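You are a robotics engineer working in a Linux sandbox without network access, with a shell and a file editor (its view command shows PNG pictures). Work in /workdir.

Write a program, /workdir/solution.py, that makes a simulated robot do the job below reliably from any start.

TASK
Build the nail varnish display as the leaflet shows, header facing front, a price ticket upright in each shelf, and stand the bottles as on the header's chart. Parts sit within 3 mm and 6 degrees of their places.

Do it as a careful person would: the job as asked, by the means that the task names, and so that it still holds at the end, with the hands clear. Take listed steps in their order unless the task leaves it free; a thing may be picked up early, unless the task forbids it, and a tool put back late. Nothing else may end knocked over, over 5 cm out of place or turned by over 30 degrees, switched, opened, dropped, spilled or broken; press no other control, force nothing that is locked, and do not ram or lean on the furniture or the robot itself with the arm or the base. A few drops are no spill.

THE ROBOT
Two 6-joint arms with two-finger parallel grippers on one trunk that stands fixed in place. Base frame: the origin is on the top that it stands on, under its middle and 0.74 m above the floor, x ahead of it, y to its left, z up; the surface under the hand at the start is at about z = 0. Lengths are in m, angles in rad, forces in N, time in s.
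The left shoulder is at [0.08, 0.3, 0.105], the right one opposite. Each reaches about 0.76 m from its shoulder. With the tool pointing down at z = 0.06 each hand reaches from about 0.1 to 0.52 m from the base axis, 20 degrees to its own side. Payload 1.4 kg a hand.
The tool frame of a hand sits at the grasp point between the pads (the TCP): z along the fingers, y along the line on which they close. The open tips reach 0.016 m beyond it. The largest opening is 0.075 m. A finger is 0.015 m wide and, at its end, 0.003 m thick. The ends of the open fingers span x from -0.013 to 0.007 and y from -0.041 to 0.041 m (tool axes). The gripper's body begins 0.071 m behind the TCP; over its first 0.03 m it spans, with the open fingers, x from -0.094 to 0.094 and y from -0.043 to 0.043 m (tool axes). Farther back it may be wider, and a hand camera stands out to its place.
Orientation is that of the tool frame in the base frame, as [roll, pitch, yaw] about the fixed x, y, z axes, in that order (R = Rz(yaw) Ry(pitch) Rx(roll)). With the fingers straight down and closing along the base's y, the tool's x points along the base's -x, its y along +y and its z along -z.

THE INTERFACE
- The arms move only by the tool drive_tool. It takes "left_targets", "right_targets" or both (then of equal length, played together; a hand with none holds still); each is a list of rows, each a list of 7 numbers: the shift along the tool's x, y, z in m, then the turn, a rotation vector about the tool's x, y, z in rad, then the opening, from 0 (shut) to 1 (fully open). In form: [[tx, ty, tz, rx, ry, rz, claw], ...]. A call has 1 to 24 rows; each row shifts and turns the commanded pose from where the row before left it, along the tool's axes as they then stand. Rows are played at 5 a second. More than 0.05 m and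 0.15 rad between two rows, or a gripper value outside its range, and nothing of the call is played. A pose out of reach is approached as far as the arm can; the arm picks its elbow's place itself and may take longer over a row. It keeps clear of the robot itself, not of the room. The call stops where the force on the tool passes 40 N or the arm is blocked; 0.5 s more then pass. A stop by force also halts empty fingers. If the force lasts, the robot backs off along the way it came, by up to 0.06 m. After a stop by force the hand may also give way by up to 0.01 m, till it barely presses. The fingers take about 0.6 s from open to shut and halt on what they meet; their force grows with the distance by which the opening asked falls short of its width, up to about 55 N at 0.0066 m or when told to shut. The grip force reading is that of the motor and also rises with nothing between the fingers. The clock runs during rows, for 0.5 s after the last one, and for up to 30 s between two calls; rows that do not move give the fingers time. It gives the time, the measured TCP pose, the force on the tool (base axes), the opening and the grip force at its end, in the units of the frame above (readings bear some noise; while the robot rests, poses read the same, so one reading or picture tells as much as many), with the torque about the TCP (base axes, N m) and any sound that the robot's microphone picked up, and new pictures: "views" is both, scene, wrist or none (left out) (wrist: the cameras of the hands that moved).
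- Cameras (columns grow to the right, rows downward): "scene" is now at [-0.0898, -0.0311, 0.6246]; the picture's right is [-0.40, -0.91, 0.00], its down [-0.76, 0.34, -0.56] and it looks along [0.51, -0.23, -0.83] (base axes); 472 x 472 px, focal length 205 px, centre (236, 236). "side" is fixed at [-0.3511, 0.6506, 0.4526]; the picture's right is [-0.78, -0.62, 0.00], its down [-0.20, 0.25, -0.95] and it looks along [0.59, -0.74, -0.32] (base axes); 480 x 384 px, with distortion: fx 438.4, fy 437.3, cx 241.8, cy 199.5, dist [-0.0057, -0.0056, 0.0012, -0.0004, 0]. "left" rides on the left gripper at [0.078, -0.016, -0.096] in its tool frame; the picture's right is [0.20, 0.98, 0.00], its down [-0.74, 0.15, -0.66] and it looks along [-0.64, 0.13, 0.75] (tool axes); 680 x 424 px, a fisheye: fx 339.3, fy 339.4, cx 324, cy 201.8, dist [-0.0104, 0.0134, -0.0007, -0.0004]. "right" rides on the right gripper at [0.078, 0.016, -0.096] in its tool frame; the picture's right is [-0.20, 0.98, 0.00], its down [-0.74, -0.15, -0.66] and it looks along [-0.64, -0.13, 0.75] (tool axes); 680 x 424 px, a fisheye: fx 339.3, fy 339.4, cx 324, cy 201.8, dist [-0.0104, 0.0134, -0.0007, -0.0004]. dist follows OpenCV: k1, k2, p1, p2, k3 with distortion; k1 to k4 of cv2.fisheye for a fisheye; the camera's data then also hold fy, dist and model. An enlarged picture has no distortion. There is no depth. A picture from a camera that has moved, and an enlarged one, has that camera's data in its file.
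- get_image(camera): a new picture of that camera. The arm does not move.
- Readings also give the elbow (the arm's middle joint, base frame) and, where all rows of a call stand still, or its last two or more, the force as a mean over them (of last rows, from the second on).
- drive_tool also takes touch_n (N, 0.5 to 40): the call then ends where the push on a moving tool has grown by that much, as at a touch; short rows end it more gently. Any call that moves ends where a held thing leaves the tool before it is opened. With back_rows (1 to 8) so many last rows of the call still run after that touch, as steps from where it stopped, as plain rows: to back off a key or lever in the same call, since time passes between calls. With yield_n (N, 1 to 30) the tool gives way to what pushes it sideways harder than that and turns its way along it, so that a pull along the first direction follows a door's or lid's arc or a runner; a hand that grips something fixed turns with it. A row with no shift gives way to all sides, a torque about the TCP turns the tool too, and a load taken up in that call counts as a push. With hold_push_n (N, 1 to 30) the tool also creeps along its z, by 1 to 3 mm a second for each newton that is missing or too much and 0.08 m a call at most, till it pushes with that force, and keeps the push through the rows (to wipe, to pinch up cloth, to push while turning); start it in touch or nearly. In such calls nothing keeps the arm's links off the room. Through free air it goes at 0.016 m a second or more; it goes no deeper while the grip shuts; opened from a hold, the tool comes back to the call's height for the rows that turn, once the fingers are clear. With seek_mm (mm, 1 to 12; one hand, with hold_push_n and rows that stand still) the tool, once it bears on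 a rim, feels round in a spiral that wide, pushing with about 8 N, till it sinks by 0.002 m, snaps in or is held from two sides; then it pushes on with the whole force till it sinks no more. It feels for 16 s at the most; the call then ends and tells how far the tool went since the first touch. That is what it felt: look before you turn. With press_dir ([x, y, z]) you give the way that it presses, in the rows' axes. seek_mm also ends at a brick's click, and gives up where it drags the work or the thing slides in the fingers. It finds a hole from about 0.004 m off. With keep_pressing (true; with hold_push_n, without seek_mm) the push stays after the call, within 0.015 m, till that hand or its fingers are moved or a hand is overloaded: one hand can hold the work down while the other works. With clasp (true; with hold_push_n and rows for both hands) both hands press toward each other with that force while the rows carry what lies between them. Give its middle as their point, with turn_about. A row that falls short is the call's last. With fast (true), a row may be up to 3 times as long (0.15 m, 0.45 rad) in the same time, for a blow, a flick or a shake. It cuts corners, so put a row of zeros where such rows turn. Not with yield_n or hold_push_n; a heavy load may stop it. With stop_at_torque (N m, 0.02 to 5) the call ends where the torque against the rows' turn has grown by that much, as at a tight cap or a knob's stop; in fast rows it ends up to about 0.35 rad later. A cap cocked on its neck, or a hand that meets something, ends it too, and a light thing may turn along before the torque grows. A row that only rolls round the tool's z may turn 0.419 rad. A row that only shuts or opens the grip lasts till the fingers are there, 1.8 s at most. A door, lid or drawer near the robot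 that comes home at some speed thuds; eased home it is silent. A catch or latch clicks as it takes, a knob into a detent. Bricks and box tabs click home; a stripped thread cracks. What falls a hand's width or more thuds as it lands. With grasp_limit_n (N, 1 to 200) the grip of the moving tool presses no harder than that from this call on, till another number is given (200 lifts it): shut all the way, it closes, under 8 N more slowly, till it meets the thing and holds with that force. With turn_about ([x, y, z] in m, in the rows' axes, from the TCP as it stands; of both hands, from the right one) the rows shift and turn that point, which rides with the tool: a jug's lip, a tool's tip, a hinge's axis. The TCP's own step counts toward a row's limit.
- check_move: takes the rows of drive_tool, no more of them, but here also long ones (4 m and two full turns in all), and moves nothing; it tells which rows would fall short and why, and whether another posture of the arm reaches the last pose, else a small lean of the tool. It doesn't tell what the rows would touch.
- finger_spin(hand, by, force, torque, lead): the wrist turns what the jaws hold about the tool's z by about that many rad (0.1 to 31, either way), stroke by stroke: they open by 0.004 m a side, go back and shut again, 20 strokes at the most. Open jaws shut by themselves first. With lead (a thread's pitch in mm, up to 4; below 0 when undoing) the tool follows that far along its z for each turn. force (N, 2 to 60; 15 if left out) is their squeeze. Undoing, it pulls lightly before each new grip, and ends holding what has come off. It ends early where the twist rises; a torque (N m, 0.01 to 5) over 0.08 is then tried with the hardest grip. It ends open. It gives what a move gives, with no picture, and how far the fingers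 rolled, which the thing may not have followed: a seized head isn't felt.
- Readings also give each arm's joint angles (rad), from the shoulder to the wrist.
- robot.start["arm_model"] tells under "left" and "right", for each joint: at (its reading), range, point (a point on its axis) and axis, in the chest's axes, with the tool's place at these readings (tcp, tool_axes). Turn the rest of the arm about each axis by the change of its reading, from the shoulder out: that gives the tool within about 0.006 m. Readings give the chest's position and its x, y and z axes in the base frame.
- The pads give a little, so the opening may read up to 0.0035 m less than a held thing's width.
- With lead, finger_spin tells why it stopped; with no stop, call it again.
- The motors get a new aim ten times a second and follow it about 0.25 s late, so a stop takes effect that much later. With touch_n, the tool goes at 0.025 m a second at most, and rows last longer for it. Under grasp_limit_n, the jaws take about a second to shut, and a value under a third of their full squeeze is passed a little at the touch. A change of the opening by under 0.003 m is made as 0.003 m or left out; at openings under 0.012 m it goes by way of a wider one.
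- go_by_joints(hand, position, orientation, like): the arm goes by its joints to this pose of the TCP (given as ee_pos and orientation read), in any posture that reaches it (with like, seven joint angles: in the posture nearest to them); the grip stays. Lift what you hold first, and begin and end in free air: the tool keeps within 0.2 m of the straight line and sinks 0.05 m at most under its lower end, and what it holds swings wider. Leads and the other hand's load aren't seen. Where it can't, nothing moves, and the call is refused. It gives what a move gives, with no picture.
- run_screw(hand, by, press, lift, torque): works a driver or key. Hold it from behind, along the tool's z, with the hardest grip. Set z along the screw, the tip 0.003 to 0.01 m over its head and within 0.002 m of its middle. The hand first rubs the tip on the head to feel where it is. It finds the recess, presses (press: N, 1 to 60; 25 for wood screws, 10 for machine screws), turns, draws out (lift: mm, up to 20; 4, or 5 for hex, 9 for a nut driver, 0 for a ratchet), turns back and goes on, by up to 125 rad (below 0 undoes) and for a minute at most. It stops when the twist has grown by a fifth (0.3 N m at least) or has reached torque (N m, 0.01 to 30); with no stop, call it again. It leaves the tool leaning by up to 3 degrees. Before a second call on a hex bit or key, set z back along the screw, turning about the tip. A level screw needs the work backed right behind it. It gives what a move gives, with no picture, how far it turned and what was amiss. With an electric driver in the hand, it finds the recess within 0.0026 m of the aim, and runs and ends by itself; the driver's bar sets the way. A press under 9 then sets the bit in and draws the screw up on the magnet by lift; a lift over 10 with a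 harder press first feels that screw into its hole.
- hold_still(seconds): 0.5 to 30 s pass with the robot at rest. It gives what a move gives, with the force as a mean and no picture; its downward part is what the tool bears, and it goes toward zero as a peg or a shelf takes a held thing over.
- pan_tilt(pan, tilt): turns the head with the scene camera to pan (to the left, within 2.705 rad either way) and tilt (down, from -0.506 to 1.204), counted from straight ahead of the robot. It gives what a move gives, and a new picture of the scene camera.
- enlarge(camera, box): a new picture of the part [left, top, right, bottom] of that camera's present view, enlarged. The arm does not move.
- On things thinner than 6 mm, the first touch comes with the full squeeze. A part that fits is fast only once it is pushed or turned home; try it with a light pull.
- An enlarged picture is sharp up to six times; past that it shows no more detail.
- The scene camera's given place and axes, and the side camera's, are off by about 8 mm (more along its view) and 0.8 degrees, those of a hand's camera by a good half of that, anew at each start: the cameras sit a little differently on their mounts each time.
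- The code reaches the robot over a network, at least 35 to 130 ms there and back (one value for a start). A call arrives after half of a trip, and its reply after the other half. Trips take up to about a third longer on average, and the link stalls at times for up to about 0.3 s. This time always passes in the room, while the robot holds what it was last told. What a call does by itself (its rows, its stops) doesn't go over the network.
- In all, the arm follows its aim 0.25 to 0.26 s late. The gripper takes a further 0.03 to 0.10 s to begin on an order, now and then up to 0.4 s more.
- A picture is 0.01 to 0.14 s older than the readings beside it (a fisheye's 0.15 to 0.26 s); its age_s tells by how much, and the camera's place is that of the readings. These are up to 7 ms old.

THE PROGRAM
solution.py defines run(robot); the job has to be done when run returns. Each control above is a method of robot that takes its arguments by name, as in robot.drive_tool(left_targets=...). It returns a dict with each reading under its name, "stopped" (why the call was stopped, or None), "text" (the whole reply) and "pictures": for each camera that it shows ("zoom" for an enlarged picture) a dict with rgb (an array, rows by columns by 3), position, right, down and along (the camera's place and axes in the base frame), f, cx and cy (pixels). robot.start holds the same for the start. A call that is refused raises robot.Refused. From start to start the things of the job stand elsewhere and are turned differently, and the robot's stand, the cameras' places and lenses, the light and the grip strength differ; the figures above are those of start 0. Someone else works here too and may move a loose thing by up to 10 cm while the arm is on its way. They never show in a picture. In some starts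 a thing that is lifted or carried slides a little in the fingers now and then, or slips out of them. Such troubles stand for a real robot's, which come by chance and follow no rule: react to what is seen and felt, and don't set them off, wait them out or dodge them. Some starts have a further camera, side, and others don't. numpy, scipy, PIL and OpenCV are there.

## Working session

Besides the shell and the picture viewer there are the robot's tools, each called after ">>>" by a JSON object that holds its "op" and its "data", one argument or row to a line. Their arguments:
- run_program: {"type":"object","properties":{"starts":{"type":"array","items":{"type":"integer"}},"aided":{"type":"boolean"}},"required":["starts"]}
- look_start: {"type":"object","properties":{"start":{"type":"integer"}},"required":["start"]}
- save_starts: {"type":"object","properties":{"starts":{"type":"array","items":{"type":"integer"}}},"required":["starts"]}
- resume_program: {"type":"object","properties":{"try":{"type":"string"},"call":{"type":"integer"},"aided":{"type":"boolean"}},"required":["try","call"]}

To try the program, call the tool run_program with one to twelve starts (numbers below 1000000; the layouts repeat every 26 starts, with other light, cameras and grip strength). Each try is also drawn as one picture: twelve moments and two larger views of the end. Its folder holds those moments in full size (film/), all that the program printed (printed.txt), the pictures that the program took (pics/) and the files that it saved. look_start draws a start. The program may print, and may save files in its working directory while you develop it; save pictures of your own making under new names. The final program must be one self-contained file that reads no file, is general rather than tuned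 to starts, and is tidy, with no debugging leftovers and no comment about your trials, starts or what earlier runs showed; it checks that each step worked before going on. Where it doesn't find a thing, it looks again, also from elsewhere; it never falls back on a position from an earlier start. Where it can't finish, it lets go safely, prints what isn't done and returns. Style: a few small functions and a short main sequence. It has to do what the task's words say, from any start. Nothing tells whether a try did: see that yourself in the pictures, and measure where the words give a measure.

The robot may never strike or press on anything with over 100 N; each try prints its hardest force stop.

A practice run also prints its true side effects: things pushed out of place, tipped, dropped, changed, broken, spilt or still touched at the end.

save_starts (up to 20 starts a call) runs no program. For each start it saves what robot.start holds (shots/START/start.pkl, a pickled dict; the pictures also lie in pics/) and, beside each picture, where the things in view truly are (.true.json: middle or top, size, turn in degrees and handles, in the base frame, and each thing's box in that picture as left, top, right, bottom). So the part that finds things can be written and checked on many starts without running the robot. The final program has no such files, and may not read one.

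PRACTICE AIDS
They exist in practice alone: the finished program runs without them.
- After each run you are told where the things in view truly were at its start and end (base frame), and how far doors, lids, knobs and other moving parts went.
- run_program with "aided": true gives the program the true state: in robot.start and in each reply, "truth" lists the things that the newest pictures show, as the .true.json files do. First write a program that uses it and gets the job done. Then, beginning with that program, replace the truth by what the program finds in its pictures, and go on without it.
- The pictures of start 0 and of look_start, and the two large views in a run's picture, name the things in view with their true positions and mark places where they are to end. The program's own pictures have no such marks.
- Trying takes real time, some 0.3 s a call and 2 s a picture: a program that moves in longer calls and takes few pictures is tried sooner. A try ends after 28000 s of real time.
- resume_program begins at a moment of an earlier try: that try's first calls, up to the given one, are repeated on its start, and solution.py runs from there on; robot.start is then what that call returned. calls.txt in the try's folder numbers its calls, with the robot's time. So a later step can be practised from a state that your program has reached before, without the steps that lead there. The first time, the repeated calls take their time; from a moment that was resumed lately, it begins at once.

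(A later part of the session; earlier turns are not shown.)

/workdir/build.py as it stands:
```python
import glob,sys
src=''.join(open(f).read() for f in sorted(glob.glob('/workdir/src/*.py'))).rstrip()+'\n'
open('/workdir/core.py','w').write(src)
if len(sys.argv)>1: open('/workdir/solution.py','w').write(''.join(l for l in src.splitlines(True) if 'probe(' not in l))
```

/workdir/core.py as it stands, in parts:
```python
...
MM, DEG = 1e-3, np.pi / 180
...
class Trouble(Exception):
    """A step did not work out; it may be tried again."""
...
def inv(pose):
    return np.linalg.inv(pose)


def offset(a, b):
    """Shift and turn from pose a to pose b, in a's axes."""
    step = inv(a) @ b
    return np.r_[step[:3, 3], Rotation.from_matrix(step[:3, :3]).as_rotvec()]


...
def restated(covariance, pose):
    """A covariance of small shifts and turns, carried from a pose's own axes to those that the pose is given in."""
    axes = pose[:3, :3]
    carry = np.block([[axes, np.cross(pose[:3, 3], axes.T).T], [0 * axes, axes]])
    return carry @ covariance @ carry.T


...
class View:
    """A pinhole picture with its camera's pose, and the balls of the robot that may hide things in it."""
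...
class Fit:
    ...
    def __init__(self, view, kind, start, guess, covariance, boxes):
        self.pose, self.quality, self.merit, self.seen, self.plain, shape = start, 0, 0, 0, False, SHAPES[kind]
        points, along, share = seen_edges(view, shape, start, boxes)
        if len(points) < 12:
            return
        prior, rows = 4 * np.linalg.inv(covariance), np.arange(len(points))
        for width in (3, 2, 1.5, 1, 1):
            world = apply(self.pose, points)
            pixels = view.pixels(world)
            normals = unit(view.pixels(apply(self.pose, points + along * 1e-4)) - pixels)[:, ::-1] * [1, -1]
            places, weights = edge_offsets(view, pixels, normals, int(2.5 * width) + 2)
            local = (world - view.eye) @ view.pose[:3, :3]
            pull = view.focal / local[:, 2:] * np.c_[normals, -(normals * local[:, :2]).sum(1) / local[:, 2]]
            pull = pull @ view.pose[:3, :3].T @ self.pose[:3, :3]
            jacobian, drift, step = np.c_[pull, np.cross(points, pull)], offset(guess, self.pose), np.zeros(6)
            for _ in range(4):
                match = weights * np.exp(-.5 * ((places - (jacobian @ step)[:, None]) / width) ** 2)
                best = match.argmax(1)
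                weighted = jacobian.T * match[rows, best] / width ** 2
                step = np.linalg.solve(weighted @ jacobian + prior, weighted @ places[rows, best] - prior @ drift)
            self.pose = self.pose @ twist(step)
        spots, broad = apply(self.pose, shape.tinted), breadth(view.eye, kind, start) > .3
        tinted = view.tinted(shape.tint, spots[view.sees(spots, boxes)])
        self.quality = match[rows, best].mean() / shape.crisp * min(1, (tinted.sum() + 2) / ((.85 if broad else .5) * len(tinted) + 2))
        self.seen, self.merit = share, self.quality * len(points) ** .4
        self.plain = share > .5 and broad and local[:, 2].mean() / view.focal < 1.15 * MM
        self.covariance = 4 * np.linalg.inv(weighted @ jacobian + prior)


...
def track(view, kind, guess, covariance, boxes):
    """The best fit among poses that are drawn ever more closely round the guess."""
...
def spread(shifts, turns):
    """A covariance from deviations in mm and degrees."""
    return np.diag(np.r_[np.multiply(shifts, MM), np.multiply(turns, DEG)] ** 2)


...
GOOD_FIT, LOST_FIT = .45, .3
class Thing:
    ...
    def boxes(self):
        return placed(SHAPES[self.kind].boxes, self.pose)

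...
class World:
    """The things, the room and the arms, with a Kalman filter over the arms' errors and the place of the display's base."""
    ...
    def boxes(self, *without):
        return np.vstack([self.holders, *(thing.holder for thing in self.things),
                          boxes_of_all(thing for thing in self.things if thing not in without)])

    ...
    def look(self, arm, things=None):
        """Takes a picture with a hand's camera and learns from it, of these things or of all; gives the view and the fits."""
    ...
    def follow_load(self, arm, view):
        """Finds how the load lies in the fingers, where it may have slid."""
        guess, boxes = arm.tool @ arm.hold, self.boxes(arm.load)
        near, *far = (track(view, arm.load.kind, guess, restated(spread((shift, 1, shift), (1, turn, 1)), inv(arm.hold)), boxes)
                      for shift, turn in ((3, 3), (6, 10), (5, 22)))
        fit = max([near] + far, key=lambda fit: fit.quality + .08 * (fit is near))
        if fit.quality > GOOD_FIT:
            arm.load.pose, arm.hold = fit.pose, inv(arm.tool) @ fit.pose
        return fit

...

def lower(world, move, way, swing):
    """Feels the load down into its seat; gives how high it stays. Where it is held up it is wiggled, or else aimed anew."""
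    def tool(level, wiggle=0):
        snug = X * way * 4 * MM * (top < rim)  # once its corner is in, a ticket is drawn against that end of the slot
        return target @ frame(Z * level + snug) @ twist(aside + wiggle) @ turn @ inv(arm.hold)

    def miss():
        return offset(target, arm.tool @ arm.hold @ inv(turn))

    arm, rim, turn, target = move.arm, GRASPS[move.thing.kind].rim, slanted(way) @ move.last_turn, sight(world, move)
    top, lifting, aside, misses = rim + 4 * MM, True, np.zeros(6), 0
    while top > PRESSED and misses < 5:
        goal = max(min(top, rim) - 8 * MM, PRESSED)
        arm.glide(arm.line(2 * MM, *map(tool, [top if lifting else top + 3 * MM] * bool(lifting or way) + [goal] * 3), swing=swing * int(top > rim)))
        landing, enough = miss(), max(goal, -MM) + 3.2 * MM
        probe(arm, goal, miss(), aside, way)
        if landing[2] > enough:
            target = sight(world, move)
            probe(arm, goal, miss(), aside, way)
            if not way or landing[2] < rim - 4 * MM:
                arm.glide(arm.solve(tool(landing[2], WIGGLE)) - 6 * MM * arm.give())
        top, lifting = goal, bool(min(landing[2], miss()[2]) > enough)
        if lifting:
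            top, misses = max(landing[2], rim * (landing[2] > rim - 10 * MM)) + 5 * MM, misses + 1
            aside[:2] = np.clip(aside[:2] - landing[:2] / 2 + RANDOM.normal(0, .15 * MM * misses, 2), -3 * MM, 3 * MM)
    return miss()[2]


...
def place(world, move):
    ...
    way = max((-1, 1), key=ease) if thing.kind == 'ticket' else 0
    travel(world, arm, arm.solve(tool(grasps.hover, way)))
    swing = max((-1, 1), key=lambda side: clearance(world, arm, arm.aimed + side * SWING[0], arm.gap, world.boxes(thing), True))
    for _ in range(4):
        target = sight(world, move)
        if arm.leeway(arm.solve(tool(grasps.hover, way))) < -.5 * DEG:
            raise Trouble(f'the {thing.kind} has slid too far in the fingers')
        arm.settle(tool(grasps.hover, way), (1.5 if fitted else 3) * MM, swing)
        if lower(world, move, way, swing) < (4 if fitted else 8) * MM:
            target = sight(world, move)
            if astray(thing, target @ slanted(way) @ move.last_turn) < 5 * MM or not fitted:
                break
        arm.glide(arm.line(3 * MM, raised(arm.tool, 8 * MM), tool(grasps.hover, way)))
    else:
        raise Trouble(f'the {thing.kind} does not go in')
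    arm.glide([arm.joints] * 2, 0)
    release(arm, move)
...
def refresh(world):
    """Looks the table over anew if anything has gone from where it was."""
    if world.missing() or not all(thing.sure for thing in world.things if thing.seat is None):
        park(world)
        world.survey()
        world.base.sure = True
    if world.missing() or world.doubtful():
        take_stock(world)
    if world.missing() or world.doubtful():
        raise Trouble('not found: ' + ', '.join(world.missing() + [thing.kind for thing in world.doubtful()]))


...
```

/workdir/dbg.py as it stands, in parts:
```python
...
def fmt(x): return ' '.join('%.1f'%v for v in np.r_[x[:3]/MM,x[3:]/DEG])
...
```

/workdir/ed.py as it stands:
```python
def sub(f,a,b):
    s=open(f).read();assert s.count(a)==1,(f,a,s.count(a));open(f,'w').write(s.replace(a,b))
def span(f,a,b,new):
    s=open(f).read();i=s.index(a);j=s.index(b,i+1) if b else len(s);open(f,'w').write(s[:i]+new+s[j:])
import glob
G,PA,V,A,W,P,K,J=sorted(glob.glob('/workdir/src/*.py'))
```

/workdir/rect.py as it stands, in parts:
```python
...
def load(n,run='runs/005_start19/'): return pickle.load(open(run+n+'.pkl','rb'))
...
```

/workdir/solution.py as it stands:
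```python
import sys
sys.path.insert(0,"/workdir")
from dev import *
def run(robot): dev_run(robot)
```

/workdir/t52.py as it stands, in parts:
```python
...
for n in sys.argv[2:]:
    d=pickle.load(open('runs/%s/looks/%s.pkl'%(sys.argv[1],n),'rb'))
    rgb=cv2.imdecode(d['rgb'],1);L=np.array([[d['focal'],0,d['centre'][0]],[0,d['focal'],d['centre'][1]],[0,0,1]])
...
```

View /workdir/pics/a.png

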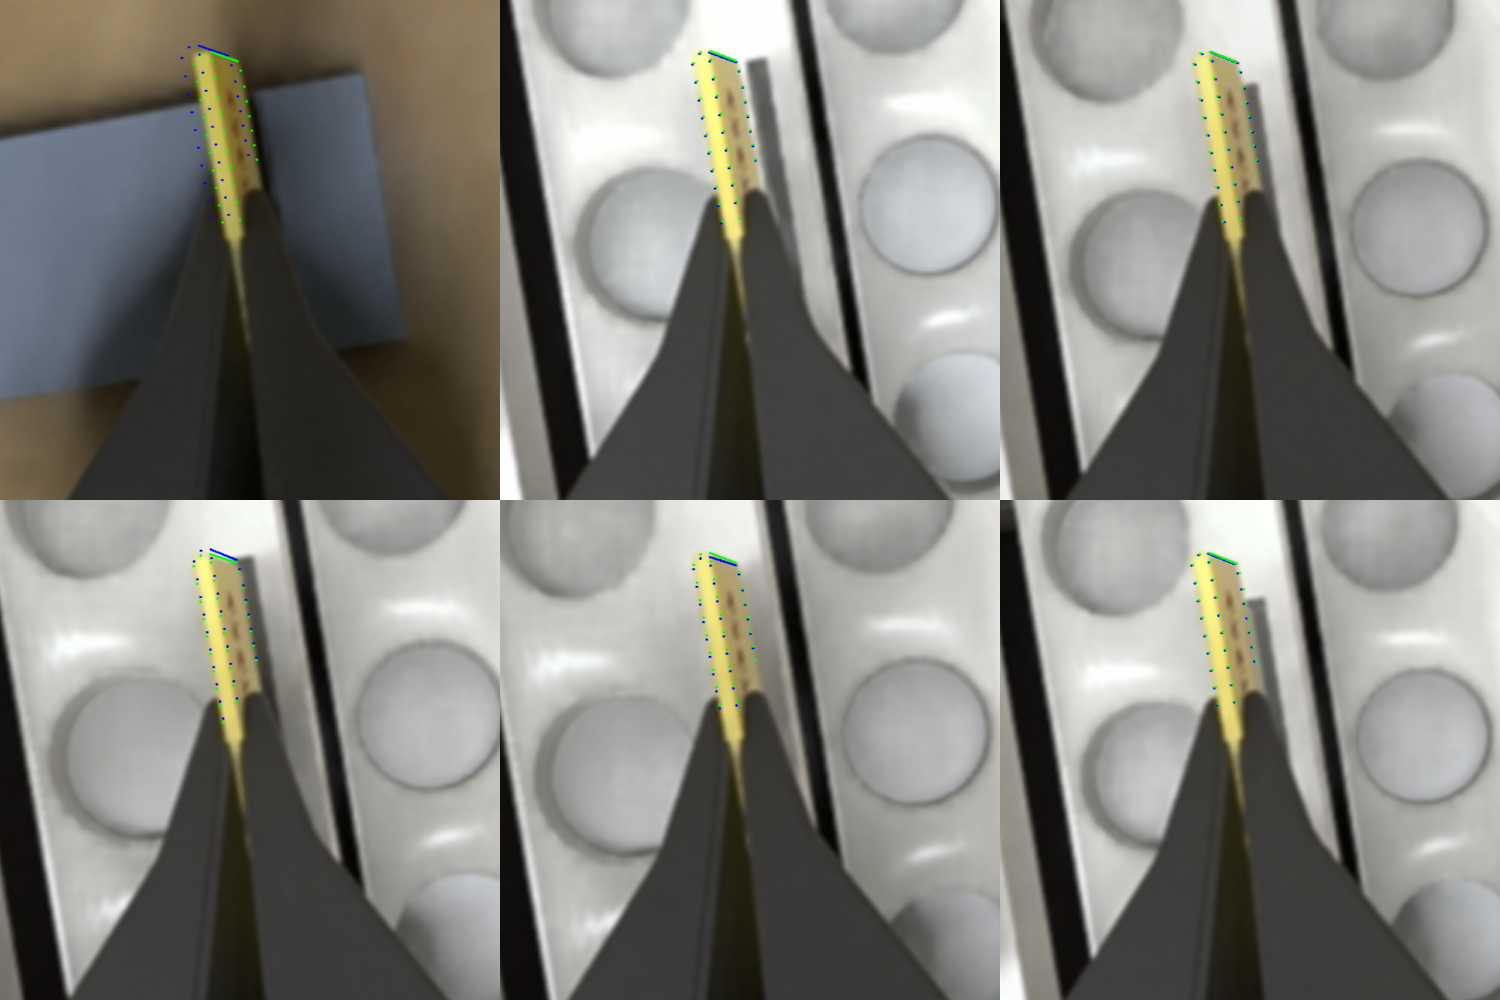

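```bash
cd /workdir && cat > /tmp/e.py <<'EOF'
from ed import *
span(W,"        guess, boxes = arm.tool @ arm.hold, self.boxes(arm.load)\n","        if fit.quality > GOOD_FIT:\n            arm.load.pose","""        guess, boxes, fit = arm.tool @ arm.hold, self.boxes(arm.load), None
        for shift, turn, enough in ((3, 3, .75), (6, 10, .75), (5, 22, .55), (25, 4, .55), (45, 4, 0)):
            wider = track(view, arm.load.kind, guess, restated(spread((shift, 1, min(shift, 8)), (1, turn, 1)), inv(arm.hold)), boxes)
            fit = wider if not fit or wider.quality > fit.quality + .08 + shift / 300 else fit
            if fit.quality > enough:
                break
""")
sub(K,"def lower(world, move, way, swing):","def lower(world, move, way, swing, scatter):")
sub(K,"RANDOM.normal(0, .15 * MM * misses, 2)","RANDOM.normal(0, scatter, 2)")
sub(K,"    for _ in range(4):\n        target = sight","    for scatter in np.array([.35, .7, 1, 1.2]) * MM:\n        target = sight")
sub(K,"lower(world, move, way, swing) <","lower(world, move, way, swing, scatter) <")
sub(J,"        raise Trouble('not found: ' + ', '.join","        world.setbacks += 2\n        raise Trouble('not found: ' + ', '.join")
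EOF
python3 /tmp/e.py && python3 build.py && cat > t54.py <<'EOF'
"""follow_load offline: t54.py run_start look..."""
from dbg import *
from types import SimpleNamespace as N
for a in sys.argv[1:]:
    r,n=a.split(':');L=pickle.load(open('runs/%s/looks/%s.pkl'%(r.replace('_','_start'),n),'rb'));rgb=cv2.imdecode(L['rgb'],1)
    v=View(rgb,L['pose'],np.array([[L['focal'],0,L['centre'][0]],[0,0,L['centre'][1]]]),L['balls'])
    (k,p,q,_,_),b=[(f,b) for f,b in zip(L['fits'],L['boxes']) if f[4]][0]
    out=[]
    for rep in range(3):
        arm=N(tool=L['tool'],hold=L['pre']['hold'],load=N(kind=k));t=time.time()
        fit=World.follow_load(N(boxes=lambda *x:b),arm,v);out.append('%.2f (%s) %.1fs'%(fit.quality,fmt(offset(L['pre']['hold'],arm.hold)),time.time()-t))
    print(a,k,'%.2f'%q,*out,sep=' | ')
EOF
OMP_NUM_THREADS=1 python3 t54.py 044_221:055 044_221:056 044_221:057 044_221:060 044_221:064 041_215:023 041_215:025 041_215:029 041_212:027 041_213:066 042_217:091 042_213:104 044_225:082 042_217:141
```

```text
044_221:055 | shelf | 0.37 | 0.36 (0.0 -0.0 0.0 -0.0 -0.0 -0.0) 0.7s | 0.78 (49.8 1.0 -0.7 -0.1 0.1 0.5) 0.4s | 0.36 (0.0 -0.0 0.0 -0.0 -0.0 -0.0) 0.5s
044_221:056 | shelf | 0.38 | 0.80 (48.8 1.2 -0.8 -0.2 0.1 0.5) 0.5s | 0.37 (0.0 -0.0 0.0 -0.0 -0.0 -0.0) 0.5s | 0.38 (0.0 -0.0 0.0 -0.0 -0.0 -0.0) 0.5s
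044_221:057 | shelf | 0.38 | 0.80 (48.9 1.0 -0.9 -0.3 0.1 0.5) 0.5s | 0.81 (48.9 1.0 -0.9 -0.3 0.2 0.5) 0.4s | 0.81 (48.9 1.0 -0.9 -0.3 0.1 0.5) 0.4s
044_221:060 | shelf | 0.38 | 0.68 (-118.9 -0.0 53.4 0.4 -3.5 -0.2) 0.7s | 0.38 (0.0 -0.0 0.0 -0.0 -0.0 -0.0) 0.5s | 0.68 (-119.0 -0.0 53.4 0.3 -3.5 -0.2) 0.6s
044_221:064 | shelf | 0.44 | 0.46 (10.5 0.7 1.3 -0.3 -6.8 0.0) 0.7s | 0.36 (0.0 -0.0 0.0 -0.0 -0.0 -0.0) 0.5s | 0.45 (0.0 -0.0 0.0 -0.0 -0.0 -0.0) 0.5s
041_215:023 | side | 0.43 | 0.88 (0.2 0.6 0.0 0.5 -0.0 0.1) 0.2s | 0.88 (0.2 0.6 0.0 0.5 -0.0 0.1) 0.1s | 0.88 (0.2 0.6 0.0 0.5 -0.0 0.1) 0.1s
041_215:025 | side | 0.34 | 0.84 (0.1 0.1 -0.1 0.4 0.2 0.2) 0.2s | 0.84 (-0.1 0.2 -0.1 0.3 0.3 0.3) 0.1s | 0.84 (-0.1 0.2 -0.1 0.3 0.3 0.3) 0.1s
041_215:029 | side | 0.36 | 0.70 (-0.6 -3.2 -0.9 -2.9 0.9 -0.1) 0.4s | 0.70 (-0.6 -3.1 -0.8 -2.7 0.9 -0.1) 0.3s | 0.70 (-0.6 -3.6 -0.7 -2.9 0.9 -0.1) 0.3s
041_212:027 | side | 0.38 | 0.79 (-0.7 -1.5 -0.5 -1.5 0.6 -0.1) 0.2s | 0.79 (-0.7 -1.5 -0.5 -1.6 0.6 -0.1) 0.1s | 0.80 (-0.7 -1.5 -0.5 -1.5 0.6 -0.1) 0.1s
041_213:066 | ticket | 0.44 | 0.67 (0.6 -0.7 -0.9 -0.4 0.2 0.0) 0.3s | 0.67 (0.9 -0.8 -0.8 -0.5 -0.0 -0.1) 0.1s | 0.78 (-0.0 -0.3 -1.5 0.0 0.6 -0.2) 0.1s
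042_217:091 | ticket | 0.43 | 0.45 (0.0 -0.0 0.0 -0.0 -0.0 -0.0) 0.4s | 0.45 (0.0 -0.0 0.0 -0.0 -0.0 -0.0) 0.3s | 0.42 (0.0 -0.0 0.0 -0.0 -0.0 -0.0) 0.3s
042_213:104 | bottle | 0.00 | 0.00 (0.0 0.0 0.0 -0.0 -0.0 0.0) 0.0s | 0.00 (0.0 0.0 0.0 -0.0 -0.0 0.0) 0.0s | 0.00 (0.0 0.0 0.0 -0.0 -0.0 0.0) 0.0s
044_225:082 | ticket | 0.10 | 0.07 (-0.0 0.0 0.0 0.0 -0.0 -0.0) 0.4s | 0.10 (-0.0 0.0 0.0 0.0 -0.0 -0.0) 0.2s | 0.10 (-0.0 0.0 0.0 0.0 -0.0 -0.0) 0.2s
042_217:141 | bottle | 0.51 | 0.43 (0.0 0.0 0.0 -0.0 -0.0 -0.0) 0.4s | 0.42 (0.0 0.0 0.0 -0.0 -0.0 -0.0) 0.3s | 0.43 (0.0 0.0 0.0 -0.0 -0.0 -0.0) 0.3s
```

```bash
cd /workdir && ls && wc -l src/*.py && cat solution.py
```

```text
__pycache__
ana1.py
ana2.py
ana3.py
ana4.py
bench.py
bench2.py
bench3.py
build.py
core.py
core_old.py
d1.txt
d2.txt
dbg.py
dev.py
dry.py
e1.py
ed.py
exp1.py
exp2.py
exp3.py
exp4.py
feas.py
feas2.py
fit1.py
fit2.py
fit3.py
joints.txt
lay.py
lib.py
m2.py
mkreal.py
mont.py
mos.py
o1.txt
o2.txt
off.py
off2.py
pics
plot.py
real
rect.py
resume.txt
runs
shots
solution.py
src
start0
sumr.py
surveys
sweepres.pkl
t1.py
t10.py
t11.py
t12.py
t13.py
t14.py
t15.py
t16.py
t17.py
t18.py
t19.py
t2.py
t20.py
t21.py
t22.py
t23.py
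t24.py
t25.py
t26.py
t27.py
t28.py
t3.py
t30.py
t31.py
t32.py
t33.py
t34.py
t35.py
t36.py
t37.py
t38.py
t39.py
t4.py
t40.py
t41.py
t42.py
t43.py
t44.py
t45.py
t46.py
t47.py
t48.py
t49.py
t5.py
t50.py
t51.py
t52.py
t53.py
t54.py
t6.py
t7.py
t8.py
t9.py
tints.pkl
trk.py
   160 src/1_geometry.py
   145 src/2_parts.py
   236 src/3_vision.py
   235 src/4_arm.py
   394 src/5_world.py
   365 src/6_planner.py
   202 src/7_skills.py
   165 src/8_job.py
  1902 total
import sys
sys.path.insert(0,"/workdir")
from dev import *
def run(robot): dev_run(robot)
```

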